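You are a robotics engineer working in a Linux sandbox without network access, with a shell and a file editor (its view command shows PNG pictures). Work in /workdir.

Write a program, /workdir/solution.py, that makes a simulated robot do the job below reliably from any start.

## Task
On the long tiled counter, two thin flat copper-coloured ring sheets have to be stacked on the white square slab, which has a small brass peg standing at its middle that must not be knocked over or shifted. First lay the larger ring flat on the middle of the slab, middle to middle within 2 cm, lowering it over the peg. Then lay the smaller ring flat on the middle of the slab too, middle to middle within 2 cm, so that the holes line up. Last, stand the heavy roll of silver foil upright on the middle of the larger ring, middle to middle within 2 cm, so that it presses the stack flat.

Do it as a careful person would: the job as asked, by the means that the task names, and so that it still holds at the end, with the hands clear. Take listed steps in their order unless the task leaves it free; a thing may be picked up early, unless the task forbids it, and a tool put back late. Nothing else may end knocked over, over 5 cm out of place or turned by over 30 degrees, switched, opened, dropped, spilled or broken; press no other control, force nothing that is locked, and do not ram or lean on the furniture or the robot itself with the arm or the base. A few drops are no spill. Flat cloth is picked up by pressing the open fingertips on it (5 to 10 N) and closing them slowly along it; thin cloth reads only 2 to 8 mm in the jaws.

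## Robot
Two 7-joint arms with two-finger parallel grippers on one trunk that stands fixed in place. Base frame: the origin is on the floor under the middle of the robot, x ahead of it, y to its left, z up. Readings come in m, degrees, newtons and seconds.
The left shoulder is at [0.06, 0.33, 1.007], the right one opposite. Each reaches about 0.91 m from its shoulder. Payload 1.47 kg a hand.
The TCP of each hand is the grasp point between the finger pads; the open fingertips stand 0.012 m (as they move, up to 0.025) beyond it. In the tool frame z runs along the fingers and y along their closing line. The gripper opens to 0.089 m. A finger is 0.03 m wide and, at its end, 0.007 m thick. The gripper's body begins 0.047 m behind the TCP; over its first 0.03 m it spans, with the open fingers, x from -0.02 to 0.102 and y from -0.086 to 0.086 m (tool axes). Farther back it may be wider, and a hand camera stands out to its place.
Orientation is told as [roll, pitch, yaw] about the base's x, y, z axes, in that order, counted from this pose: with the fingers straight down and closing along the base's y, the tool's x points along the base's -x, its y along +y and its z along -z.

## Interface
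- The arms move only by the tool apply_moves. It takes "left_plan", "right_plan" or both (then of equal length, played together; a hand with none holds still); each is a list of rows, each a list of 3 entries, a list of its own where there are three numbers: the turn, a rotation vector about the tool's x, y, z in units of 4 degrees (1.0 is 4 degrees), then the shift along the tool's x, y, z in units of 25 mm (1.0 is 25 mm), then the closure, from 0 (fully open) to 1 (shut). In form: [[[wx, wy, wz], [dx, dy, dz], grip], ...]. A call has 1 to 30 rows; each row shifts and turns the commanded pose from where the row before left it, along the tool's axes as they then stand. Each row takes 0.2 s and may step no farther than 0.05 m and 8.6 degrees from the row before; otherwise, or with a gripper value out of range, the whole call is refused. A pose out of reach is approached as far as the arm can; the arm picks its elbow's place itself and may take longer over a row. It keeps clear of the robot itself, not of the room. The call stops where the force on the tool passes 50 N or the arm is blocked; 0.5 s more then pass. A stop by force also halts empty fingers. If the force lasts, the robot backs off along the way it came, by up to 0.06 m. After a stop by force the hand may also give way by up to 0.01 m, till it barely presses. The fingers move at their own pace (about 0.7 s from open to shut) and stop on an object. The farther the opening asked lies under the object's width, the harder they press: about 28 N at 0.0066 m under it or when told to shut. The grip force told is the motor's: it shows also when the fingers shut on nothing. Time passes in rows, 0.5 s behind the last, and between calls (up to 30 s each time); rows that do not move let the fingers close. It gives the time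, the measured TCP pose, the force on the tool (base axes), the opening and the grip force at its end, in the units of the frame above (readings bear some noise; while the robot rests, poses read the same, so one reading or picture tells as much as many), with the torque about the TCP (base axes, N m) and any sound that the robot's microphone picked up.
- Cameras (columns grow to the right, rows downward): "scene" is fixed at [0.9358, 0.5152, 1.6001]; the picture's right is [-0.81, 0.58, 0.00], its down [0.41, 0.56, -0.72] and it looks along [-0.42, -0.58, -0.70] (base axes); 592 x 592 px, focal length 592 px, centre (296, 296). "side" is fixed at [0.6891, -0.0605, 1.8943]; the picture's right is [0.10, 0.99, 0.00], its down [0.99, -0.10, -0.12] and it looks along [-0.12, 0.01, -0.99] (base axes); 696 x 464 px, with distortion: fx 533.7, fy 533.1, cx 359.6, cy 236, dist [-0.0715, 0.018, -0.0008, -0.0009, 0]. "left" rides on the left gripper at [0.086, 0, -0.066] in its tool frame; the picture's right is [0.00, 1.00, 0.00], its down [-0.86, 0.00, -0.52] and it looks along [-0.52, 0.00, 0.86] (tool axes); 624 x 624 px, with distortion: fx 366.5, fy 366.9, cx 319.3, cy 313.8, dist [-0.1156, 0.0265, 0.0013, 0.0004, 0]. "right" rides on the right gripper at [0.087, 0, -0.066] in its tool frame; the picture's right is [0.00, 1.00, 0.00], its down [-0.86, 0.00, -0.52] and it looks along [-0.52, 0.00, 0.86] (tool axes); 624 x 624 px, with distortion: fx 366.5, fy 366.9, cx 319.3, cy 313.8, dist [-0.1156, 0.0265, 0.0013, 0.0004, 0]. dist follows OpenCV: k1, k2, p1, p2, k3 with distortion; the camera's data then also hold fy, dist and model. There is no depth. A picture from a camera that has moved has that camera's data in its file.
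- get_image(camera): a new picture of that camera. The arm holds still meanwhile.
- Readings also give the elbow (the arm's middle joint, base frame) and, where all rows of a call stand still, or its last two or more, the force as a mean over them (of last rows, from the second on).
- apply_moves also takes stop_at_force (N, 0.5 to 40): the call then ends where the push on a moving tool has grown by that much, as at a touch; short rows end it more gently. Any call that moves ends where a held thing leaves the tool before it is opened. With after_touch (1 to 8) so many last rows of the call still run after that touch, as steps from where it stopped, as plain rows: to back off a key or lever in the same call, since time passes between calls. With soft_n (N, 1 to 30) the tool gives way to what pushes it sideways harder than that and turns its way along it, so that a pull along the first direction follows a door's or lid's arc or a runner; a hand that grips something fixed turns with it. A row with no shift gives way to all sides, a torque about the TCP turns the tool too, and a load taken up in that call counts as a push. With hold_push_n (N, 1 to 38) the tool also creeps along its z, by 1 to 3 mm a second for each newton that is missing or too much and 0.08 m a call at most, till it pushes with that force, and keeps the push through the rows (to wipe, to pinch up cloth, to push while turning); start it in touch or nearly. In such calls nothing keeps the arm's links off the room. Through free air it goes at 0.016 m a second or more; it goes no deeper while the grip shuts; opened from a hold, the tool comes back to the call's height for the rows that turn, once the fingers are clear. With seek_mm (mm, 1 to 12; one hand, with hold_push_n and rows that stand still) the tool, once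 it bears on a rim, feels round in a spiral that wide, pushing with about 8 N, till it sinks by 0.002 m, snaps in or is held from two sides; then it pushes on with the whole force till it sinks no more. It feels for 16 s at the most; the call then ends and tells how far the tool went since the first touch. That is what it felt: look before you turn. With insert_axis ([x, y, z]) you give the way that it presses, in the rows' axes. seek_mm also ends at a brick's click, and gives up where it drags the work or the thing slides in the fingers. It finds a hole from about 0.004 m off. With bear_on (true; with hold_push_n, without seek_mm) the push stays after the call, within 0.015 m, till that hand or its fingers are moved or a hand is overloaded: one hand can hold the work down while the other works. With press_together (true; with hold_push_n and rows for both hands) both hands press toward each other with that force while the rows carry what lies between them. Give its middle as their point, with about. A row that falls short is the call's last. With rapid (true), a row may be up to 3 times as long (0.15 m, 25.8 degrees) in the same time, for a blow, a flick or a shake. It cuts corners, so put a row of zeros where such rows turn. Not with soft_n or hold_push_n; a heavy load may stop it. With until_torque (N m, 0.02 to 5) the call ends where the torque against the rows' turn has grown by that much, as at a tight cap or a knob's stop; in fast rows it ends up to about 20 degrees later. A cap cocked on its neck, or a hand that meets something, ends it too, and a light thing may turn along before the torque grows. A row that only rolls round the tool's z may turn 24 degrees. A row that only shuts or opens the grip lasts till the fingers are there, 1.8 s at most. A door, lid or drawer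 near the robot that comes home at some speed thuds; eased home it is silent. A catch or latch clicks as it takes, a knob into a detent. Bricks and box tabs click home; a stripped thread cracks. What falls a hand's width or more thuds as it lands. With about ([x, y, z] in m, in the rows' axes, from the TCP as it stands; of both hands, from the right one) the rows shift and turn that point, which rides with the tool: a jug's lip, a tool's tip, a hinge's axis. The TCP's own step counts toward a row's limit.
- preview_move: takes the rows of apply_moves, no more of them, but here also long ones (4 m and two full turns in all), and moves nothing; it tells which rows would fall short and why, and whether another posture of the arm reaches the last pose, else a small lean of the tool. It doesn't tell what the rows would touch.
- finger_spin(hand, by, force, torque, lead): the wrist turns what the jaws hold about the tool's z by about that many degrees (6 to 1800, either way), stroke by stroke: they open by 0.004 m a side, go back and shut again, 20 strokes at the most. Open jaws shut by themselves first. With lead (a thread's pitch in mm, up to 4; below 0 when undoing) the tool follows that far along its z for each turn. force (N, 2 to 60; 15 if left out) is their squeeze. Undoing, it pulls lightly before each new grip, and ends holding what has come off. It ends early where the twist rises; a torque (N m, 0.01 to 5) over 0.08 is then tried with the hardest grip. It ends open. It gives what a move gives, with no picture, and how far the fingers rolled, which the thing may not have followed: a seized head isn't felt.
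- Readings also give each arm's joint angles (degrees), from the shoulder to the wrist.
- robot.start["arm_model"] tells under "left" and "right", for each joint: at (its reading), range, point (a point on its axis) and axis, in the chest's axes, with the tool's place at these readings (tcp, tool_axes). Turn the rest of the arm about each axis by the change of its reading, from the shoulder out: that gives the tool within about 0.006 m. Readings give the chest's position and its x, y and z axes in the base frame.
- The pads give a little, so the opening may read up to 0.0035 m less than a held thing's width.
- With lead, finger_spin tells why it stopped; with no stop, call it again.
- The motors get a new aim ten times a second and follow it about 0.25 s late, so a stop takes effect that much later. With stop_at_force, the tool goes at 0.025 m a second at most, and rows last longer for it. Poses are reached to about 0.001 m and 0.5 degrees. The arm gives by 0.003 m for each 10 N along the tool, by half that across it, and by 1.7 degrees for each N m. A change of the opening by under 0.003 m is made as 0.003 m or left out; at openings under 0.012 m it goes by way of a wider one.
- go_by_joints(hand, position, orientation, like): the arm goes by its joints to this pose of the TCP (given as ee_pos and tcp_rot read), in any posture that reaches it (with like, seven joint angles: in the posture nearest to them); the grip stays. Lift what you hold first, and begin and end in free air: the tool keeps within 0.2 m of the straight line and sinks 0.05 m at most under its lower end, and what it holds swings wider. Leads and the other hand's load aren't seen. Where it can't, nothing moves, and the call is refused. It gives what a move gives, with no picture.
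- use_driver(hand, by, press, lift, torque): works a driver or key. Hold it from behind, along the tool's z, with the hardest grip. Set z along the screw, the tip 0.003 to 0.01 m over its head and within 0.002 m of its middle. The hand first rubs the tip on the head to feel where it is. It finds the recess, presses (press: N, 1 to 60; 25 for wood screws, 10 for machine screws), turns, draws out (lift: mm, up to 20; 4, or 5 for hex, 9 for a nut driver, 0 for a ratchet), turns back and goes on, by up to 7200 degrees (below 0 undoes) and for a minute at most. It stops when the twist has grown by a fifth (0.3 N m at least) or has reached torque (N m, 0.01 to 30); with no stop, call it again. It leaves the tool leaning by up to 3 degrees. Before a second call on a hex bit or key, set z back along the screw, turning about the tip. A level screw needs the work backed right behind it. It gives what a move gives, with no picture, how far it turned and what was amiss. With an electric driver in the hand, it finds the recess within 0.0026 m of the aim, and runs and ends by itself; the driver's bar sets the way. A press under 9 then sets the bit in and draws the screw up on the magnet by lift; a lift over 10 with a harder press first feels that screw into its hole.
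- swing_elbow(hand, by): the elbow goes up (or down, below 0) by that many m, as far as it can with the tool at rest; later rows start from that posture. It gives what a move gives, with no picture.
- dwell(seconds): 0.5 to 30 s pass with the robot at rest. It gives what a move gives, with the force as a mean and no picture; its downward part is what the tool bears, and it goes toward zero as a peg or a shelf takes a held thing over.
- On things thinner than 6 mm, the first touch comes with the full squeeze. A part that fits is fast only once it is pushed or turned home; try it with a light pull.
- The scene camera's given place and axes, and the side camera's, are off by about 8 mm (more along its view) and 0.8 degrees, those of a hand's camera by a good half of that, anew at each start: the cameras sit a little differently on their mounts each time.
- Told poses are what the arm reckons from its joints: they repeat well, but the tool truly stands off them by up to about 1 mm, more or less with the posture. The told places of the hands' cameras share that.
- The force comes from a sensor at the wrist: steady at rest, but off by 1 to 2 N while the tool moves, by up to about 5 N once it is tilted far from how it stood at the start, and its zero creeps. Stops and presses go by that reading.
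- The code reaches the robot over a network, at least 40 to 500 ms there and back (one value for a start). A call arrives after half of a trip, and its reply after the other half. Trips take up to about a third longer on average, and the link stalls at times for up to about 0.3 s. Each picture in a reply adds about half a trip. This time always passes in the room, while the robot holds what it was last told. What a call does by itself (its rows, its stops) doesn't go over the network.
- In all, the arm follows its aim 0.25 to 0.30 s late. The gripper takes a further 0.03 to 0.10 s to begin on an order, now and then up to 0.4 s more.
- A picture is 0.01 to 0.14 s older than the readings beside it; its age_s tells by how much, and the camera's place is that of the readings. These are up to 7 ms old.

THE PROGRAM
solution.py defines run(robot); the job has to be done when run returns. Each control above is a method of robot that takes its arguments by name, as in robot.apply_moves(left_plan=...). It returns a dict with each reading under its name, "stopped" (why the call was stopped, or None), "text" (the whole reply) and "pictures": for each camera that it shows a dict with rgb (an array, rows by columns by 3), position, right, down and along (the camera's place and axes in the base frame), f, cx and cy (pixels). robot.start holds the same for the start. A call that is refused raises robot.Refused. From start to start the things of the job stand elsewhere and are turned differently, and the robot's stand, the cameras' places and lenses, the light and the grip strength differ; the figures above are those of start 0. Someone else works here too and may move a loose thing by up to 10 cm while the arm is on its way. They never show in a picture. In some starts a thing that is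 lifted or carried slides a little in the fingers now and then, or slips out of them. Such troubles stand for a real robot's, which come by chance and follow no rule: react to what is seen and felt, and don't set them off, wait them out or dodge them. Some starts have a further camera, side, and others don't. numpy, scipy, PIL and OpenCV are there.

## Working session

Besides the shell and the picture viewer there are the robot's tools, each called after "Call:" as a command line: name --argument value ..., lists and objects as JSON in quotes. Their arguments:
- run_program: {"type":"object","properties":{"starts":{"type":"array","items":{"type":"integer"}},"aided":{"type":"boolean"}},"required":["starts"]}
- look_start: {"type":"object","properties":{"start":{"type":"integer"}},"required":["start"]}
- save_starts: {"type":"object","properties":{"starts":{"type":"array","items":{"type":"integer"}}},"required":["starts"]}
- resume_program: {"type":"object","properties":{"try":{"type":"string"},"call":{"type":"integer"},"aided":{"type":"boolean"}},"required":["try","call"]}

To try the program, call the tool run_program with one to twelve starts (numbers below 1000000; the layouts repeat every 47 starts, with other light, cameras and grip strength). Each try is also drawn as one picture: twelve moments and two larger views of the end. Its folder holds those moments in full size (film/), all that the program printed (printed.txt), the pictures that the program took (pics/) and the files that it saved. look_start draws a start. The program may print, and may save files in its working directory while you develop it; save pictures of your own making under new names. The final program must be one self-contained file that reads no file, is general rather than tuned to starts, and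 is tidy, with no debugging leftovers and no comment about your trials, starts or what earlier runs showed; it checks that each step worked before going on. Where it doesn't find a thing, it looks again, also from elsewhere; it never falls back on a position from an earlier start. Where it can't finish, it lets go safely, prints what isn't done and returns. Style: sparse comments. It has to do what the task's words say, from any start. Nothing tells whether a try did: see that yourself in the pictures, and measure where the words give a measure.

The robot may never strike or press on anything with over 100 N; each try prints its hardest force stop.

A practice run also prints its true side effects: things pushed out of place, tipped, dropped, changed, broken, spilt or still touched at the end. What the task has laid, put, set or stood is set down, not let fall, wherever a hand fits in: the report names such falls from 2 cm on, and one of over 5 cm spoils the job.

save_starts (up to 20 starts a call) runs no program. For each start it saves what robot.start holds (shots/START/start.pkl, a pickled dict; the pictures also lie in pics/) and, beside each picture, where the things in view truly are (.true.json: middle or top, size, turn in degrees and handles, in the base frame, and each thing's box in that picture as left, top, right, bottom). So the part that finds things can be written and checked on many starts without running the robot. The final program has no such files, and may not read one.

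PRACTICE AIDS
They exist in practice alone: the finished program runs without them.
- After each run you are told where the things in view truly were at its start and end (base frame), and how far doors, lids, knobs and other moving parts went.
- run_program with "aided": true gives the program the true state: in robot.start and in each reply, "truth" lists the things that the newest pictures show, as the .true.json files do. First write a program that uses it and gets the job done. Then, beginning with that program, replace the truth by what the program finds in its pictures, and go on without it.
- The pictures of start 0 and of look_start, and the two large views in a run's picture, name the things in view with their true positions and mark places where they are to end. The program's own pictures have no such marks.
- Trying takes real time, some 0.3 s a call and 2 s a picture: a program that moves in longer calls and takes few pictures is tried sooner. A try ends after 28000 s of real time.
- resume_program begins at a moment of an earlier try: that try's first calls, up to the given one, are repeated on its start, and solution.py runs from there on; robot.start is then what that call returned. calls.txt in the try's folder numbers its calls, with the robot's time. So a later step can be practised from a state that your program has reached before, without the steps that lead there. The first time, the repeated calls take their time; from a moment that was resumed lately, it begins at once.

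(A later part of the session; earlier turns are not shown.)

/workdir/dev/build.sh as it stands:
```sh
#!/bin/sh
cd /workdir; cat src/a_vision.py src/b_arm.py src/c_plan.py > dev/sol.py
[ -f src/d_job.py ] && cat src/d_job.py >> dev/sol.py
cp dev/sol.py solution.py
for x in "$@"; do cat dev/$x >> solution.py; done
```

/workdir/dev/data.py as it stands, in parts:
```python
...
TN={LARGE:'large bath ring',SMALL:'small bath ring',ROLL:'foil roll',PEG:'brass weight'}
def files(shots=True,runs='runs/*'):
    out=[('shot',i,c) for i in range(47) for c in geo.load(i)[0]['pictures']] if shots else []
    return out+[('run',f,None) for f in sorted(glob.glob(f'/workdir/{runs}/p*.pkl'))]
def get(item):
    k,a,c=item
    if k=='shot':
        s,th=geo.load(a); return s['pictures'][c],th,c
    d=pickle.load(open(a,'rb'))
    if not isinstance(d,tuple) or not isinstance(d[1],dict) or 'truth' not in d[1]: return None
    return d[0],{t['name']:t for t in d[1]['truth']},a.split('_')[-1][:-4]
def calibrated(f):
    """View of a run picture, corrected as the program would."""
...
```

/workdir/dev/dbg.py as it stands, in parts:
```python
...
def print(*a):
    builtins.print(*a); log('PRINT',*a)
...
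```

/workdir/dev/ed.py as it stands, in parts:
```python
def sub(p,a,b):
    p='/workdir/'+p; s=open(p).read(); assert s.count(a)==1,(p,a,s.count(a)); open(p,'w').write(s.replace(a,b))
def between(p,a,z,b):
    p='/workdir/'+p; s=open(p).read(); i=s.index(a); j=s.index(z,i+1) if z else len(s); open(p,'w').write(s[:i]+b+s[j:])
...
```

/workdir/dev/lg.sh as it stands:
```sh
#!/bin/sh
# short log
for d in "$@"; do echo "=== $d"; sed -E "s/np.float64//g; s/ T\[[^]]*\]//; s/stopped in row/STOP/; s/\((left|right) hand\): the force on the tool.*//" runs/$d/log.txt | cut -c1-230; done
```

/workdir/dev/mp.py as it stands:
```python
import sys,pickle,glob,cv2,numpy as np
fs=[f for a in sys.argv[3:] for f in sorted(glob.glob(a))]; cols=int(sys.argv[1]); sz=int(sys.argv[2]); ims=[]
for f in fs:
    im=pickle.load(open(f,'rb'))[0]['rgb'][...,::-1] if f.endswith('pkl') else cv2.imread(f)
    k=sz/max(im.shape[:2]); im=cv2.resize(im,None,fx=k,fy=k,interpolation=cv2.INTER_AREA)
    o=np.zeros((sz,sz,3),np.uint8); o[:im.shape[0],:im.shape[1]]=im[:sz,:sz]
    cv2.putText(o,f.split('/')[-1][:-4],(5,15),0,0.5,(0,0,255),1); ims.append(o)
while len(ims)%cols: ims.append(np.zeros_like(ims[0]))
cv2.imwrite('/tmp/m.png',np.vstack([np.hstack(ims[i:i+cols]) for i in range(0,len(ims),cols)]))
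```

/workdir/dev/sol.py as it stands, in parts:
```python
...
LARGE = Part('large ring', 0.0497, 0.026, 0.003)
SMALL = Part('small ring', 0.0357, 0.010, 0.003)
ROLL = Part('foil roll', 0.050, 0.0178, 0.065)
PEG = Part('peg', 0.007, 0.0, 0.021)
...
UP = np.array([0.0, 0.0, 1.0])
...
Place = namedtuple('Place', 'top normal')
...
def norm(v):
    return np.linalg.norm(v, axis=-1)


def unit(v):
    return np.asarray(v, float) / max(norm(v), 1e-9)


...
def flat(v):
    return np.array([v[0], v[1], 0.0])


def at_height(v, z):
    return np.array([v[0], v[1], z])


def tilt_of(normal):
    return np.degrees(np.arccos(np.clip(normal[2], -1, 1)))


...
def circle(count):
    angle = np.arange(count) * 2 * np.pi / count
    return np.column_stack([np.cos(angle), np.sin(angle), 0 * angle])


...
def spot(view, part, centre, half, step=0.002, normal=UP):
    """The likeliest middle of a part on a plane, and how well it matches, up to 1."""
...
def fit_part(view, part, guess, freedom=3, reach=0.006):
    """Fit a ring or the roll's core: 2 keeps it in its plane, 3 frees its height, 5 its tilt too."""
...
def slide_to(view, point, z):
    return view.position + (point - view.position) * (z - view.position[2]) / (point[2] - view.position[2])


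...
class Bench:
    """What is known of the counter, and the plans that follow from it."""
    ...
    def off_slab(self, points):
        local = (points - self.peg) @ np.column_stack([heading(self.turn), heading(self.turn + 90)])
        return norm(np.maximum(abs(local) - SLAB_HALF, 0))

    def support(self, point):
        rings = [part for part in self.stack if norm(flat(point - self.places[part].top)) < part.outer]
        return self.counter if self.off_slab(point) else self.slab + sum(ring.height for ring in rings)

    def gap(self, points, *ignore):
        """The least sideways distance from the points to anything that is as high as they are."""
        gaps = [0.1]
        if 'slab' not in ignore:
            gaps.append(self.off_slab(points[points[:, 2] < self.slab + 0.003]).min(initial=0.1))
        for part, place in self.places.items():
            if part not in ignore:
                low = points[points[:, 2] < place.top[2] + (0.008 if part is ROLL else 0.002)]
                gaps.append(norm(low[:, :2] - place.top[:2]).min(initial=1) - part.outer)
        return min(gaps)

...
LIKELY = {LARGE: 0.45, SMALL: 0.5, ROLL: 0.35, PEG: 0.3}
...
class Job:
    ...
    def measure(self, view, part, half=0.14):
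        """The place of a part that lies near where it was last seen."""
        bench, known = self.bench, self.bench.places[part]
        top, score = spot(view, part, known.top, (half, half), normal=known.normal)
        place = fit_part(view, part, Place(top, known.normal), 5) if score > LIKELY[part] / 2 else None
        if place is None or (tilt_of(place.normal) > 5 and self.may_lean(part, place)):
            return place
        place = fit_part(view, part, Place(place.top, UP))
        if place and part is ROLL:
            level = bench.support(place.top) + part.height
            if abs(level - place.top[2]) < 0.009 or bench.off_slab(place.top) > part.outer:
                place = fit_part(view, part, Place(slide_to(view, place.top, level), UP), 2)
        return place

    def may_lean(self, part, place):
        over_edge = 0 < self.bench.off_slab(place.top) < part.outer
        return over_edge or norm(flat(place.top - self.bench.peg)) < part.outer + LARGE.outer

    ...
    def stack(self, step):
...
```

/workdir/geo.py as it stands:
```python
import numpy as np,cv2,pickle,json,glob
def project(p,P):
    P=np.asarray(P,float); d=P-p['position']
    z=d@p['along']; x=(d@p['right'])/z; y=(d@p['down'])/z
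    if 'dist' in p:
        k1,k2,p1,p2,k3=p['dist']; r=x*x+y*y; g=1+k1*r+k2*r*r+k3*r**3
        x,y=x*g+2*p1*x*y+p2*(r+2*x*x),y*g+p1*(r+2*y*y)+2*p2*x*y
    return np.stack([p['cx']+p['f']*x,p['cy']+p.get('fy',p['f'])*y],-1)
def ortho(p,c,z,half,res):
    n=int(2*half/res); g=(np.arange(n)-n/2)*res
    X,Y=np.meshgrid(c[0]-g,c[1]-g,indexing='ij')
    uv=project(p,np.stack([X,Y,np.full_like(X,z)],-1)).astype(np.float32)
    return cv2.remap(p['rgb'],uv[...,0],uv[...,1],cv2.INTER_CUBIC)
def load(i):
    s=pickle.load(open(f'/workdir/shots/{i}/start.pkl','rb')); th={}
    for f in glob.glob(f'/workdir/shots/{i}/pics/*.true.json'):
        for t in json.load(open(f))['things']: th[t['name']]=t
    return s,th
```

```bash
cd /workdir; sh dev/lg.sh 022_start22 | awk '/DROP foil/{f=1} f' | head -70; ls runs/022_start22 | head -20
```

```text
DROP foil roll off 44.0 peg 146.6
   #136 t257.7 r n1 g p[559.3, -97.7, 985.9] r[0.2, 0.1, -85.2] F[-0.6, 0.1, 2.0] w0.0483 0.0 
PRINT foil roll: forced drop
   #137 t260.2 r n8 g p[558.9, -98.0, 1030.1] r[0.1, 0.1, -85.2] F[-0.4, 0.1, 0.2] w0.0483 0.0 
STEP foil roll ('Grasp', 'left', [566.2, -75.4, 942.2], -129, 0, '') 0.3s
   #138 t263.9 r n12 g p[361.5, -496.0, 1171.7] r[-0.2, 0.0, -88.5] F[-0.2, 0.2, 0.0] w0.0888 0.0 
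   #139 t268.2 l n17 g p[572.1, -106.0, 1041.3] r[5.7, -0.2, -128.5] F[0.0, 0.4, 0.2] w0.0888 0.0 
   #140 pic 25 left {'foil ': ([0.586, -0.099, 0.928], 7)}
measure foil roll ([584.5, -105.0, 955.2], (0.0), 'err [-1.5, -6.0, -5.3]')
STEP foil roll ('Grasp', 'left', [559.9, -84.5, 942.2], -130, 0, '') 0.3s
   #141 t270.9 l n1 g p[565.3, -115.3, 1039.2] r[5.7, -0.2, -129.4] F[0.2, 0.0, -0.2] w0.0568 0.2 
   #142 t274.4 l n13 g8 p[559.4, -85.7, 986.3] r[-0.1, 0.0, -129.4] F[-0.1, 0.2, 0.5] w0.0568 0.1 
   #143 pic 26 left 
measure foil roll ([583.1, -108.4, 955.2], (0.0), 'err [-2.9, -9.4, -5.3]')
   #144 t276.2 l n1 g p[558.1, -89.4, 986.3] r[-0.2, 0.0, -129.4] F[0.2, -0.2, 0.6] w0.0568 0.0 
   #145 t277.3 l n1 g p[558.0, -88.3, 987.5] r[-0.1, 0.0, -129.4] F[-0.2, 0.1, 0.1] w0.0568 0.0 
   #146 t279.3 l n12 g6 p[557.9, -89.2, 978.8] r[0.2, -0.2, -129.5] F[0.2, -0.4, 2.4] w0.0573 0.4 STOP 6 
PRINT foil roll: the finger missed the core
   #147 t281.8 l n8 g p[557.9, -88.2, 1023.1] r[-0.1, 0.1, -129.5] F[0.0, -0.1, 0.3] w0.0568 0.1 
STEP foil roll ('Grasp', 'left', [558.5, -87.9, 942.2], -130, 0, '') 0.3s
   #148 t283.2 l n1 g p[562.8, -118.7, 1038.9] r[5.6, 0.0, -129.8] F[0.2, -0.2, -0.1] w0.0888 0.0 
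   #149 pic 27 left 
measure foil roll ([584.4, -104.8, 955.2], (0.0), 'err [-1.6, -5.8, -5.3]')
STEP foil roll ('Grasp', 'left', [559.7, -84.3, 942.2], -130, 0, '') 0.3s
   #150 t285.9 l n1 g p[564.0, -116.0, 1039.5] r[5.7, 0.0, -129.4] F[0.0, 0.2, 0.1] w0.0568 0.2 
   #151 t289.4 l n13 g8 p[558.7, -86.0, 986.7] r[0.1, -0.2, -129.5] F[-0.1, 0.1, 0.1] w0.0568 0.0 
   #152 pic 28 left 
measure foil roll ([583.0, -108.7, 955.2], (0.0), 'err [-3.0, -9.7, -5.3]')
   #153 t291.1 l n1 g p[557.2, -89.8, 986.1] r[-0.4, 0.1, -129.5] F[-0.2, -0.1, 0.2] w0.0568 0.1 
   #154 t292.3 l n1 g p[558.2, -89.2, 986.5] r[-0.4, 0.1, -129.5] F[-0.2, 0.0, 0.2] w0.0568 0.1 
   #155 t294.3 l n12 g6 p[558.1, -90.1, 979.0] r[0.5, -0.1, -129.6] F[-0.3, 0.6, 2.4] w0.0573 0.0 STOP 6 
PRINT foil roll: the finger missed the core
   #156 t296.8 l n8 g p[557.9, -89.0, 1022.5] r[-0.2, -0.2, -129.6] F[0.2, -0.1, 0.2] w0.0568 0.1 
STEP foil roll ('Grasp', 'left', [558.5, -88.1, 942.2], -130, 0, '') 0.3s
   #157 t298.8 l n1 g p[563.0, -119.5, 1039.5] r[5.6, 0.0, -129.5] F[-0.1, 0.2, 0.0] w0.0888 0.0 
   #158 pic 29 left 
measure foil roll ([584.5, -104.8, 955.2], (0.0), 'err [-1.5, -5.8, -5.3]')
STEP foil roll ('Grasp', 'left', [559.9, -84.4, 942.2], -130, 0, '') 0.3s
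   #159 t301.3 l n1 g p[563.8, -116.3, 1039.4] r[5.6, 0.0, -129.5] F[-0.2, -0.2, 0.1] w0.0568 0.1 
   #160 t304.8 l n13 g8 p[558.6, -86.0, 985.8] r[0.1, 0.0, -129.5] F[-0.5, 0.0, 0.1] w0.0568 0.0 
   #161 pic 30 left 
measure foil roll ([583.0, -108.9, 955.2], (0.0), 'err [-3.0, -9.9, -5.3]')
   #162 t306.5 l n1 g p[556.5, -90.7, 986.3] r[0.1, 0.0, -129.5] F[0.0, 0.2, 0.0] w0.0568 0.0 
   #163 t307.7 l n1 g p[558.4, -88.8, 986.4] r[0.1, 0.0, -129.5] F[-0.1, 0.1, 0.1] w0.0568 0.1 
   #164 t309.6 l n12 g6 p[558.6, -89.7, 979.6] r[0.2, -0.1, -129.6] F[-0.3, 0.6, 2.4] w0.0568 0.3 STOP 5 
PRINT foil roll: the finger missed the core
   #165 t312.3 l n8 g p[558.1, -88.7, 1023.5] r[0.0, 0.0, -129.7] F[-0.2, 0.2, 0.2] w0.0568 0.0 
STEP foil roll ('Grasp', 'left', [558.5, -88.3, 942.2], -130, 0, '') 0.3s
   #166 t314.2 l n1 g p[564.3, -118.0, 1038.8] r[5.6, -0.4, -130.0] F[0.1, 0.1, 0.0] w0.0888 0.1 
   #167 pic 31 left 
measure foil roll ([584.3, -105.1, 955.2], (0.0), 'err [-1.7, -6.1, -5.3]')
STEP foil roll ('Grasp', 'left', [559.7, -84.6, 942.2], -130, 0, '') 0.3s
   #168 t316.8 l n1 g p[565.7, -114.4, 1039.0] r[5.6, -0.4, -129.5] F[0.1, 0.2, 0.1] w0.0568 0.1 
   #169 t320.3 l n13 g8 p[560.0, -84.4, 986.3] r[0.0, -0.2, -129.6] F[0.0, -0.3, 0.6] w0.0568 0.0 
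   #170 pic 32 left 
measure foil roll ([583.5, -109.2, 955.2], (0.0), 'err [-2.5, -10.2, -5.3]')
   #171 t322.1 l n1 g p[559.0, -88.6, 986.3] r[0.0, -0.1, -129.6] F[-0.1, 0.0, 0.0] w0.0568 0.1 
   #172 t324.0 l n12 g6 p[559.2, -89.8, 979.7] r[0.1, -0.1, -129.7] F[-0.3, 0.1, 1.7] w0.0568 0.1 STOP 5 
PRINT foil roll: the finger missed the core
   #173 t326.5 l n8 g p[559.0, -88.9, 1023.1] r[0.0, -0.1, -129.7] F[0.1, -0.1, -0.2] w0.0568 0.0 
STEP foil roll ('Grasp', 'left', [559.0, -88.6, 942.2], -130, 0, '') 0.3s
   #174 t328.8 l n1 g p[564.0, -119.2, 1038.2] r[5.5, -0.2, -130.1] F[-0.1, 0.2, -0.1] w0.0888 0.1 
   #175 pic 33 left 
measure foil roll ([584.4, -105.3, 955.2], (0.0), 'err [-1.6, -6.3, -5.3]')
STEP foil roll ('Grasp', 'left', [559.7, -84.8, 942.2], -130, 0, '') 0.3s
   #176 t330.9 l n1 g p[564.8, -115.2, 1038.5] r[5.5, -0.2, -129.6] F[-0.1, 0.1, -0.3] w0.0568 0.1 
   #177 t335.2 l n13 g8 p[559.4, -85.1, 986.2] r[-0.1, -0.1, -129.7] F[-0.2, 0.3, 0.0] w0.0568 0.2 
   #178 pic 34 left 
measure foil roll ([582.9, -108.5, 955.2], (0.0), 'err [-3.1, -9.5, -5.3]')
   #179 t336.9 l n1 g p[558.2, -88.8, 986.4] r[-0.1, 0.0, -129.8] F[0.0, 0.0, 0.0] w0.0568 0.1 
calls.txt
film
film.png
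log.txt
p000_left.pkl
p001_left.pkl
p002_left.pkl
p003_left.pkl
p004_left.pkl
p005_left.pkl
p006_left.pkl
p007_left.pkl
p008_left.pkl
p009_right.pkl
p010_right.pkl
p011_scene.pkl
p012_right.pkl
p013_right.pkl
p014_scene.pkl
p015_right.pkl
```

```bash
cd /workdir; for s in 27 4; do sh dev/lg.sh 022_start$s | grep -E "DROP|PRINT|STACKED|STEP|measure|lower" | cut -c1-170; done
```

```text
STEP large ring ('Grasp', 'left', [422.3, 326.6, 915.1], -271, 0, '') 0.2s
measure large ring ([457.8, 327.7, 892.9], (0.0), 'err [-0.2, 0.7, 0.4]')
STEP large ring ('Grasp', 'left', [421.8, 327.9, 913.6], -270, 0, '') 0.2s
measure large ring ([458.3, 327.5, 892.6], (0.0), 'err [0.3, 0.5, 0.1]')
DROP large ring off 30.1 peg 193.8
PRINT large ring: forced drop
STEP large ring ('Grasp', 'left', [493.2, 298.4, 913.6], -274, 0, '') 0.2s
measure large ring ([528.5, 297.9, 899.8], (9.0), 'err [-0.5, 0.9, -0.7]')
STEP large ring ('Grasp', 'left', [493.6, 283.7, 917.3], -244, 9, '') 0.2s
measure large ring ([528.8, 297.4, 899.6], (8.5), 'err [-0.2, 0.4, -0.9]')
DROP large ring off 0.0 peg 90.2
PRINT large ring: forced drop
STEP large ring ('Grasp', 'left', [584.1, 246.7, 925.6], -279, 0, '') 0.2s
measure large ring ([620.8, 239.6, 904.9], (0.0), 'err [-0.2, 0.6, 0.4]')
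STEP large ring ('Grasp', 'left', [585.2, 245.3, 925.6], -279, 0, '') 0.2s
measure large ring ([621.1, 239.5, 904.8], (0.0), 'err [0.1, 0.5, 0.3]')
lower True 0.1 lean 0
STACKED large ring [-7.7, -2.5, -18.0]
STEP small ring ('Grasp', 'left', [630.3, -7.7, 905.6], -211, 0, '') 0.1s
measure small ring ([627.7, -8.4, 892.9], (0.0), 'err [-1.3, -0.4, 0.4]')
STEP small ring ('Grasp', 'left', [627.7, -8.4, 905.7], -211, 0, '') 0.1s
measure small ring ([628.1, -8.1, 892.8], (0.0), 'err [-0.9, -0.1, 0.3]')
DROP small ring off 0.0 peg 77.4
PRINT small ring: forced drop
STEP small ring ('Grasp', 'left', [638.0, 109.2, 917.7], -126, 0, '') 0.1s
measure small ring ([637.4, 107.6, 904.9], (0.0), 'err [-0.6, -1.4, -1.6]')
STEP small ring ('Grasp', 'left', [637.4, 107.6, 917.6], -126, 0, '') 0.1s
measure small ring ([636.5, 107.8, 904.7], (0.0), 'err [-1.5, -1.2, -1.8]')
DROP small ring off 0.0 peg 72.1
PRINT small ring: forced drop
STEP small ring ('Grasp', 'left', [641.7, 113.1, 917.7], -125, 0, '') 0.1s
measure small ring ([640.1, 113.1, 904.8], (0.0), 'err [-0.9, -1.9, -2.7]')
STEP small ring ('Grasp', 'left', [640.1, 113.1, 917.6], -126, 0, '') 0.1s
measure small ring ([639.2, 112.5, 904.5], (0.0), 'err [-1.8, -2.5, -3.0]')
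DROP small ring off 0.0 peg 70.7
PRINT small ring: forced drop
STEP small ring ('Grasp', 'left', [641.7, 114.7, 917.7], -125, 0, '') 0.1s
measure small ring ([640.5, 116.0, 904.8], (0.0), 'err [-0.5, -2.0, -2.7]')
STEP small ring ('Grasp', 'left', [640.5, 116.0, 917.6], -125, 0, '') 0.1s
measure small ring ([639.4, 115.8, 904.6], (0.0), 'err [-1.6, -2.2, -2.9]')
lower True -1.2 lean 0
STACKED small ring [-0.4, -0.2, -15.0]
STEP foil roll ('Relay', 'right', [464.5, -257.6, 941.9], -80, 0, [488.0, -181.7, 941.9]) 0.3s
measure foil roll ([496.0, -254.2, 954.9], (0.0), 'err [-0.0, -2.2, 0.4]')
STEP foil roll ('Relay', 'right', [464.5, -259.7, 941.9], -80, 0, [488.0, -181.7, 941.9]) 0.3s
measure foil roll ([496.6, -254.4, 954.9], (0.0), 'err [0.6, -2.4, 0.4]')
lower True 1.8 lean 0
STEP foil roll ('Grasp', 'left', [498.6, -156.2, 941.9], -138, 0, '') 0.2s
measure foil roll ([516.4, -180.7, 954.9], (0.0), 'err [-0.6, -0.7, 0.4]')
STEP foil roll ('Grasp', 'left', [495.1, -156.8, 941.9], -138, 0, '') 0.2s
measure foil roll ([516.0, -181.0, 954.9], (0.0), 'err [-1.0, -1.0, 0.4]')
DROP foil roll off 0.0 peg 88.3
PRINT foil roll: forced drop
STEP foil roll ('Grasp', 'left', [608.4, 107.5, 953.9], -112, 0, '') 0.2s
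measure foil roll ([633.2, 90.8, 966.9], (0.0), 'err [-0.8, -4.2, -1.6]')
STEP foil roll ('Grasp', 'left', [603.6, 103.1, 953.9], -113, 0, '') 0.2s
measure foil roll ([633.4, 89.8, 966.9], (0.0), 'err [-0.6, -5.2, -1.6]')
PRINT foil roll: the finger missed the core
STEP foil roll ('Grasp', 'left', [603.9, 102.2, 953.9], -113, 0, '') 0.2s
measure foil roll ([633.1, 91.5, 966.9], (0.0), 'err [-0.9, -2.5, -1.6]')
STEP foil roll ('Grasp', 'left', [603.5, 103.8, 953.9], -113, 0, '') 0.2s
measure foil roll ([633.6, 91.0, 967.8], (5.1), 'err [-0.4, -3.0, -0.7]')
DROP foil roll off 0.0 peg 91.0
PRINT foil roll: forced drop
STEP foil roll ('Grasp', 'left', [604.6, 106.6, 953.9], -112, 0, '') 0.2s
measure foil roll ([633.7, 93.2, 966.9], (0.0), 'err [-0.3, -2.8, -1.6]')
STEP foil roll ('Grasp', 'left', [604.1, 105.4, 953.9], -112, 0, '') 0.2s
measure foil roll ([633.4, 91.0, 966.9], (0.0), 'err [-0.6, -5.0, -1.6]')
lower True 0.4 lean 0
STACKED foil roll [-0.2, -0.1, 50.0]
PRINT Both rings and the roll are stacked over the peg.
STEP large ring ('Grasp', 'left', [546.3, 328.4, 912.0], -270, 0, '') 0.2s
measure large ring ([584.7, 329.0, 893.7], (0.0), 'err [0.7, -1.0, 1.2]')
STEP large ring ('Grasp', 'left', [548.7, 329.0, 914.4], -270, 0, '') 0.2s
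measure large ring ([584.5, 329.6, 893.3], (0.0), 'err [0.5, -0.4, 0.8]')
DROP large ring off 43.0 peg 164.7
PRINT large ring: forced drop
STEP large ring ('Grasp', 'left', [615.2, 282.2, 914.4], -291, 0, '') 0.2s
measure large ring ([647.2, 266.9, 899.9], (8.2), 'err [0.2, -0.1, 0.4]')
STEP large ring ('Grasp', 'left', [611.5, 273.7, 919.9], -276, 8, '') 0.2s
measure large ring ([647.2, 267.5, 899.5], (7.4), 'err [0.2, 0.5, -0.0]')
DROP large ring off 28.1 peg 145.5
PRINT large ring: forced drop
STEP large ring ('Grasp', 'left', [639.6, 282.9, 914.4], -322, 0, '') 0.2s
measure large ring ([657.0, 253.1, 900.8], (10.0), 'err [-1.0, 0.1, 0.3]')
STEP large ring ('Grasp', 'left', [621.4, 261.2, 920.6], -277, 10, '') 0.2s
measure large ring ([657.9, 253.1, 900.6], (9.0), 'err [-0.1, 0.1, 0.1]')
lower True -0.8 lean 0
STACKED large ring [-7.1, 0.2, -18.0]
STEP small ring ('Grasp', 'left', [542.3, -103.7, 906.5], -297, 0, '') 0.1s
measure small ring ([542.4, -101.9, 893.5], (0.0), 'err [0.4, -0.9, 1.0]')
STEP small ring ('Grasp', 'left', [542.4, -101.9, 906.3], -192, 0, '') 0.1s
measure small ring ([542.7, -101.4, 892.8], (0.0), 'err [0.7, -0.4, 0.3]')
DROP small ring off 0.0 peg 147.7
PRINT small ring: forced drop
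STEP small ring ('Grasp', 'left', [616.7, 31.2, 918.3], -208, 0, '') 0.1s
measure small ring ([616.8, 30.8, 905.3], (0.0), 'err [1.8, -0.2, 0.8]')
STEP small ring ('Grasp', 'left', [616.8, 30.8, 918.0], -208, 0, '') 0.1s
measure small ring ([615.9, 31.0, 904.6], (0.0), 'err [0.9, 0.0, 0.1]')
DROP small ring off 0.0 peg 116.6
PRINT small ring: forced drop
STEP small ring ('Grasp', 'left', [633.0, 61.4, 918.3], -175, 0, '') 0.1s
measure small ring ([632.7, 62.3, 906.0], (0.0), 'err [1.7, 0.3, 1.5]')
STEP small ring ('Grasp', 'left', [632.7, 62.3, 918.7], -175, 0, '') 0.1s
measure small ring ([632.0, 62.1, 904.8], (0.0), 'err [1.0, 0.1, 0.3]')
DROP small ring off 0.0 peg 78.5
PRINT small ring: forced drop
STEP small ring ('Grasp', 'left', [655.5, 102.3, 918.3], -156, 0, '') 0.1s
measure small ring ([655.0, 102.6, 906.3], (0.0), 'err [1.0, 0.6, -0.2]')
STEP small ring ('Grasp', 'left', [655.0, 102.6, 919.1], -156, 0, '') 0.1s
measure small ring ([653.7, 101.6, 905.2], (0.0), 'err [-0.3, -0.4, -1.3]')
lower True -0.6 lean 4
STACKED small ring [-0.3, 0.4, -15.0]
STEP foil roll ('Relay', 'right', [566.4, -245.3, 942.5], -81, 0, [508.1, -162.5, 942.5]) 0.4s
measure foil roll ([597.0, -235.4, 955.5], (0.0), 'err [-0.0, 2.6, 1.0]')
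STEP foil roll ('Relay', 'right', [565.5, -241.0, 942.5], -80, 0, [508.1, -162.5, 942.5]) 0.4s
measure foil roll ([597.6, -236.9, 955.5], (0.0), 'err [0.6, 1.1, 1.0]')
lower True 0.3 lean 0
STEP foil roll ('Grasp', 'left', [517.0, -135.7, 942.5], -136, 0, '') 0.2s
measure foil roll ([539.1, -158.1, 955.5], (0.0), 'err [1.1, 0.9, 1.0]')
STEP foil roll ('Grasp', 'left', [516.7, -135.3, 942.5], -136, 0, '') 0.2s
measure foil roll ([539.0, -158.6, 955.5], (0.0), 'err [1.0, 0.4, 1.0]')
DROP foil roll off 0.0 peg 80.4
PRINT foil roll: forced drop
STEP foil roll ('Grasp', 'left', [663.0, 67.9, 954.5], -113, 0, '') 0.2s
measure foil roll ([691.3, 50.8, 966.5], (6.2), 'err [1.3, -4.2, -3.0]')
STEP foil roll ('Grasp', 'left', [658.7, 65.3, 954.7], -114, 4, '') 0.2s
measure foil roll ([691.8, 51.4, 968.5], (6.0), 'err [1.8, -3.6, -1.0]')
DROP foil roll off 0.0 peg 80.6
PRINT foil roll: forced drop
STEP foil roll ('Grasp', 'left', [660.7, 68.9, 954.5], -113, 0, '') 0.2s
measure foil roll ([691.8, 51.5, 966.2], (6.2), 'err [0.8, -4.5, -3.3]')
STEP foil roll ('Grasp', 'left', [662.5, 65.8, 954.5], -114, 6, '') 0.2s
measure foil roll ([692.0, 53.9, 971.0], (7.2), 'err [1.0, -2.1, 1.5]')
lower True 1.0 lean 1
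STACKED foil roll [-0.2, -1.5, 50.0]
PRINT Both rings and the roll are stacked over the peg.
```

```bash
cd /workdir; cat dev/data.py dev/ed.py; grep -n "support(" src/*.py; cat dev/t9.py | head -40; python3 - <<'E'
import pickle
p,o=pickle.load(open('runs/022_start22/p025_left.pkl','rb'))
for t in o['truth']: print(t)
E
```

```text
import sys,pickle,glob,re; sys.path[:0]=['/workdir/dev','/workdir']
from sol import *
import geo
TN={LARGE:'large bath ring',SMALL:'small bath ring',ROLL:'foil roll',PEG:'brass weight'}
def files(shots=True,runs='runs/*'):
    out=[('shot',i,c) for i in range(47) for c in geo.load(i)[0]['pictures']] if shots else []
    return out+[('run',f,None) for f in sorted(glob.glob(f'/workdir/{runs}/p*.pkl'))]
def get(item):
    k,a,c=item
    if k=='shot':
        s,th=geo.load(a); return s['pictures'][c],th,c
    d=pickle.load(open(a,'rb'))
    if not isinstance(d,tuple) or not isinstance(d[1],dict) or 'truth' not in d[1]: return None
    return d[0],{t['name']:t for t in d[1]['truth']},a.split('_')[-1][:-4]
def calibrated(f):
    """View of a run picture, corrected as the program would."""
    import os,json
    d=os.path.dirname(f); pic,o=pickle.load(open(f,'rb')); cam=f.split('_')[-1][:-4]
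    v=View(pic); th={t['name']:t for t in o.get('truth',[])}
    if cam in SHOULDERS:
        key=(d,cam)
        if key not in _M:
            st=int(re.search(r'start(\d+)',d).group(1))
            _M[key]=None
            if st<47:
                class R: start=geo.load(st)[0]
                arm=Arm(R,cam); arm.view_of(R.start['pictures'][cam]); _M[key]=arm.mount_error
        e=_M[key]
        if e: v.position,v.axes=v.position+v.axes@e[0],v.axes@e[1]
    return v,th
_M={}
def sub(p,a,b):
    p='/workdir/'+p; s=open(p).read(); assert s.count(a)==1,(p,a,s.count(a)); open(p,'w').write(s.replace(a,b))
def between(p,a,z,b):
    p='/workdir/'+p; s=open(p).read(); i=s.index(a); j=s.index(z,i+1) if z else len(s); open(p,'w').write(s[:i]+b+s[j:])
V,A,P,J='src/a_vision.py','src/b_arm.py','src/c_plan.py','src/d_job.py'
src/c_plan.py:99:    def support(self, point):
src/c_plan.py:155:        return 200 * max(0, max(self.support(tip) - tip[2] for tip in tips) - 0.001)
src/c_plan.py:275:        toward, floor = azimuth(hand, top), at_height(top, self.support(top))
src/d_job.py:132:            level = bench.support(place.top) + part.height
src/d_job.py:362:        floor = self.bench.support(top)
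src/d_job.py:395:                bench.places[part], arm.lost = Place(at_height(below, bench.support(below) + part.height), UP), None
from data import *
import multiprocessing as mp
cv2.setNumThreads(1)
def one(item):
    g=get(item)
    if g is None: return []
    pic,th,c=g; v=View(pic); t=th.get('foil roll')
    z=0.955 if t is None else t['centre'][2]+0.0325
    top,sc=spot(v,ROLL,np.array([0.65,0,z]),(0.35,0.65))
    return [(t is not None and norm(flat(top-t['centre']))<0.06,round(sc,2),str(item[1])[-28:],item[2])]
if __name__=='__main__':
    R=[r for o in mp.Pool(2).map(one,files()) for r in o]
    print('true',sorted(r[1] for r in R if r[0] and r[3]=='scene')[:6],sum(r[0] and r[1]>0.6 for r in R),sum(r[0] and r[1]>0.3 for r in R))
    print('false',sorted((r[1:] for r in R if not r[0]),key=lambda r:-r[0])[:8])
{'name': 'large bath ring', 'centre': [0.621, 0.061, 0.903], 'size': [0.1, 0.1, 0.003], 'yaw': -98.0, 'tilt': 0, 'foot_top_z': [0.902, 0.905]}
{'name': 'ointment slab', 'centre': [0.62, 0.05, 0.896], 'size': [0.2, 0.26, 0.012], 'yaw': -90.0, 'tilt': 0, 'foot_top_z': [0.89, 0.902]}
{'name': 'small bath ring', 'centre': [0.619, 0.05, 0.906], 'size': [0.072, 0.072, 0.003], 'yaw': -117.0, 'tilt': 0, 'foot_top_z': [0.905, 0.908]}
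{'name': 'foil roll', 'centre': [0.586, -0.099, 0.928], 'size': [0.1, 0.1, 0.065], 'yaw': -171.0, 'tilt': 7, 'foot_top_z': [0.889, 0.968]}
{'name': 'brass weight', 'centre': [0.62, 0.05, 0.912], 'size': [0.014, 0.014, 0.021], 'yaw': 180.0, 'tilt': 0, 'foot_top_z': [0.902, 0.923]}
{'name': 'wooden block', 'centre': [0.905, 0.05, 0.912], 'size': [0.07, 0.22, 0.045], 'yaw': 172.0, 'tilt': 0, 'foot_top_z': [0.89, 0.935]}
```

```bash
cd /workdir/dev; python3 - <<'E'
from ed import *
between(P,"    def support(self, point):","    def gap(self",'''    def support(self, points):
        rings = sum(part.height * (norm((points - self.places[part].top)[..., :2]) < part.outer) for part in self.stack)
        return np.where(self.off_slab(points) > 0, self.counter, self.slab + rings)

    def resting(self, part, point):
        """How a part comes to lie over a point: on the lowest plane that nothing sticks through."""
        disc = np.vstack([circle(36) * radius for radius in np.linspace(0, part.outer, 9)])
        slopes = np.vstack([circle(24) * slope for slope in np.arange(0, 0.3, 0.015)])
        heights = (self.support(point + disc) - slopes @ disc.T).max(axis=1)
        normal = unit(UP - slopes[heights.argmin()])
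        return Place(at_height(point, heights.min()) + normal * part.height, normal)

    def nearest_rest(self, part, top):
        shifts = np.vstack([circle(1 + 6 * k) * 0.004 * k for k in range(6)])
        rests = [self.resting(part, top + shift) for shift in shifts]
        return min(rests, key=lambda rest: norm((rest.top - top) * [1, 1, 1.5]))

''')
sub(P,"max(self.support(tip) - tip[2] for tip in tips) - 0.001","(self.support(tips) - tips[:, 2]).max() - 0.001")
between(J,"        place = fit_part(view, part, Place(top, known.normal), 5)","    def may_lean",'''        place = fit_part(view, part, Place(top, known.normal), 5) if score > LIKELY[part] / 2 else None
        if place is None or (tilt_of(place.normal) > (20 if part is ROLL else 5) and self.may_lean(part, place)):
            return place
        place = fit_part(view, part, Place(place.top, UP))
        if place and part is ROLL:
            rest = bench.nearest_rest(part, place.top)
            if abs(rest.top[2] - place.top[2]) < 0.009 or not self.may_lean(part, place):
                place = fit_part(view, part, Place(slide_to(view, place.top, rest.top[2]), rest.normal), 2)
        return place

''')
E
cd ..; sh dev/build.sh; cat > dev/t10.py <<'E'
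from data import *
import time
cv2.setNumThreads(1)
class J(Job):
    def __init__(s): s.bench=Bench()
for item in files(False,sys.argv[1]):
    f=item[1]
    if 'scene' in f or 'side' in f: continue
    v,th=calibrated(f)
    if not {'foil roll','ointment slab'}<=set(th): continue
    t=th['foil roll']; c=np.array(t['centre'])
    if t['foot_top_z'][0]>0.909 or norm(v.position-c)>0.3: continue
    j=J(); b=j.bench; b.counter=0.89; sl=th['ointment slab']; b.turn=sl['yaw']+(90 if sl['size'][0]<sl['size'][1] else 0)
    b.places[PEG]=Place(np.array(sl['centre']),UP)
    for p in (LARGE,SMALL):
        u=th.get(TN[p])
        if u and norm(flat(np.array(u['centre'])-b.peg))<0.02: b.stack.append(p); b.places[p]=Place(np.array(u['centre']),UP)
    if b.off_slab(c)>0.07: continue
    b.places[ROLL]=Place(at_height(c,b.support(c)+0.065),UP)
    t0=time.time(); r=j.measure(v,ROLL); t0=time.time()-t0
    print(f[-30:],'tilt',t['tilt'],'off',round(b.off_slab(c)*1000),'peg',round(norm(flat(c-b.peg))*1000),r and (round(tilt_of(r.normal),1),np.round((r.top-r.normal*0.0325-c)*1000,1)),round(t0,2))
E
cd dev; python3 t10.py 'runs/022*' | awk 'NR<6 || !/start22/' | head -60
```

```text
runs/022_start22/p025_left.pkl tilt 7 off 49 peg 153 (np.float64(0.0), array([-1.5, -6. , -5.5])) 0.13
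runs/022_start22/p026_left.pkl tilt 7 off 49 peg 153 (np.float64(6.8), array([-0.3,  0.1,  0.9])) 0.1
runs/022_start22/p027_left.pkl tilt 7 off 49 peg 153 (np.float64(0.0), array([-1.7, -5.8, -5.5])) 0.1
runs/022_start22/p028_left.pkl tilt 7 off 49 peg 153 (np.float64(6.8), array([-0.4, -0.1,  0.9])) 0.11
runs/022_start22/p029_left.pkl tilt 7 off 49 peg 153 (np.float64(0.0), array([-1.5, -5.9, -5.5])) 0.1
runs/022_start27/p024_left.pkl tilt 3 off 0 peg 91 (np.float64(3.4), array([-0.4, -1.5, -0.4])) 0.1
runs/022_start27/p025_left.pkl tilt 3 off 0 peg 91 (np.float64(3.4), array([-0.4, -1.9, -0.5])) 0.11
runs/022_start27/p026_left.pkl tilt 3 off 0 peg 92 (np.float64(3.4), array([-0.9, -0.8, -0.5])) 0.1
runs/022_start27/p027_left.pkl tilt 3 off 0 peg 92 (np.float64(3.4), array([-0.5, -1.1, -0.5])) 0.1
runs/022_start27/p028_left.pkl tilt 3 off 0 peg 91 (np.float64(3.4), array([-0.2, -1. , -0.4])) 0.1
runs/022_start27/p029_left.pkl tilt 3 off 0 peg 91 (np.float64(3.4), array([-0.4, -1.6, -0.4])) 0.1
runs/022_start27/p031_left.pkl tilt 0 off 0 peg 0 (np.float64(0.0), array([ 0.2, -0.8,  0.5])) 0.1
/runs/022_start4/p028_left.pkl tilt 5 off 0 peg 81 (np.float64(3.4), array([ 1.5, -1.3, -1.3])) 0.11
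/runs/022_start4/p029_left.pkl tilt 5 off 0 peg 81 (np.float64(3.4), array([ 1.9, -2.3, -1.3])) 0.11
/runs/022_start4/p030_left.pkl tilt 5 off 0 peg 80 (np.float64(3.4), array([ 0.9, -1.7, -1.2])) 0.12
/runs/022_start4/p031_left.pkl tilt 5 off 0 peg 80 (np.float64(5.1), array([ 0.9, -0.4, -0. ])) 0.11
/runs/022_start4/p033_left.pkl tilt 0 off 0 peg 1 (np.float64(0.0), array([0.8, 0.1, 0.5])) 0.1
/runs/022_start9/p030_left.pkl tilt 11 off 21 peg 150 (np.float64(0.0), array([ -2. , -11.9, -14.9])) 0.11
/runs/022_start9/p031_left.pkl tilt 11 off 21 peg 150 (np.float64(10.2), array([ 0.8, -0. ,  0.4])) 0.1
/runs/022_start9/p032_left.pkl tilt 13 off 12 peg 142 (np.float64(0.0), array([ -2.2, -10.5, -14.5])) 0.11
/runs/022_start9/p033_left.pkl tilt 13 off 12 peg 142 (np.float64(12.7), array([0.8, 1.1, 0.5])) 0.16
/runs/022_start9/p035_left.pkl tilt 0 off 0 peg 2 (np.float64(0.0), array([0.7, 1.1, 0.5])) 0.1
```

```bash
cd /workdir/dev; cat > t11.py <<'E'
from data import *
cv2.setNumThreads(1)
for f in ['022_start22/p025_left','022_start22/p026_left','022_start9/p030_left','022_start9/p031_left','022_start9/p032_left','022_start9/p033_left']:
    v,th=calibrated('/workdir/runs/'+f+'.pkl'); c=np.array(th['foil roll']['centre'])
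    top,s=spot(v,ROLL,at_height(c,0.955),(0.14,0.14))
    p5=fit_part(v,ROLL,Place(top,UP),5); p3=fit_part(v,ROLL,Place(p5.top,UP))
    print(f,c+UP*0.0325,round(s,2),np.round(p5.top,4),np.round(p5.normal,2),np.round(p3.top,4))
    im=np.ascontiguousarray(pickle.load(open('/workdir/runs/'+f+'.pkl','rb'))[0]['rgb'][...,::-1])
    cv2.imwrite('/tmp/r_'+f.replace('/','_')+'.png',im)
E
python3 t11.py; cd ..; python3 dev/mp.py 3 500 '/tmp/r_022*.png'
```

```text
022_start22/p025_left [ 0.586  -0.099   0.9605] 0.99 [ 0.5848 -0.1049  0.9567] [-0.   -0.14  0.99] [ 0.5833 -0.1076  0.9506]
022_start22/p026_left [ 0.586  -0.099   0.9605] 0.7 [ 0.5859 -0.1022  0.9614] [-0.01 -0.15  0.99] [ 0.5861 -0.1023  0.9639]
022_start9/p030_left [0.591  0.081  0.9635] 0.97 [0.5908 0.0733 0.9582] [-0.   -0.2   0.98] [0.589  0.0691 0.9486]
022_start9/p031_left [0.591  0.081  0.9635] 0.7 [0.5919 0.0753 0.9628] [-0.03 -0.21  0.98] [0.5917 0.0743 0.9643]
022_start9/p032_left [0.592  0.09   0.9655] 0.99 [0.5916 0.0823 0.9599] [-0.01 -0.23  0.97] [0.5898 0.0795 0.951 ]
022_start9/p033_left [0.592  0.09   0.9655] 0.71 [0.5929 0.0837 0.9637] [-0.03 -0.25  0.97] [0.5927 0.0829 0.9667]
```

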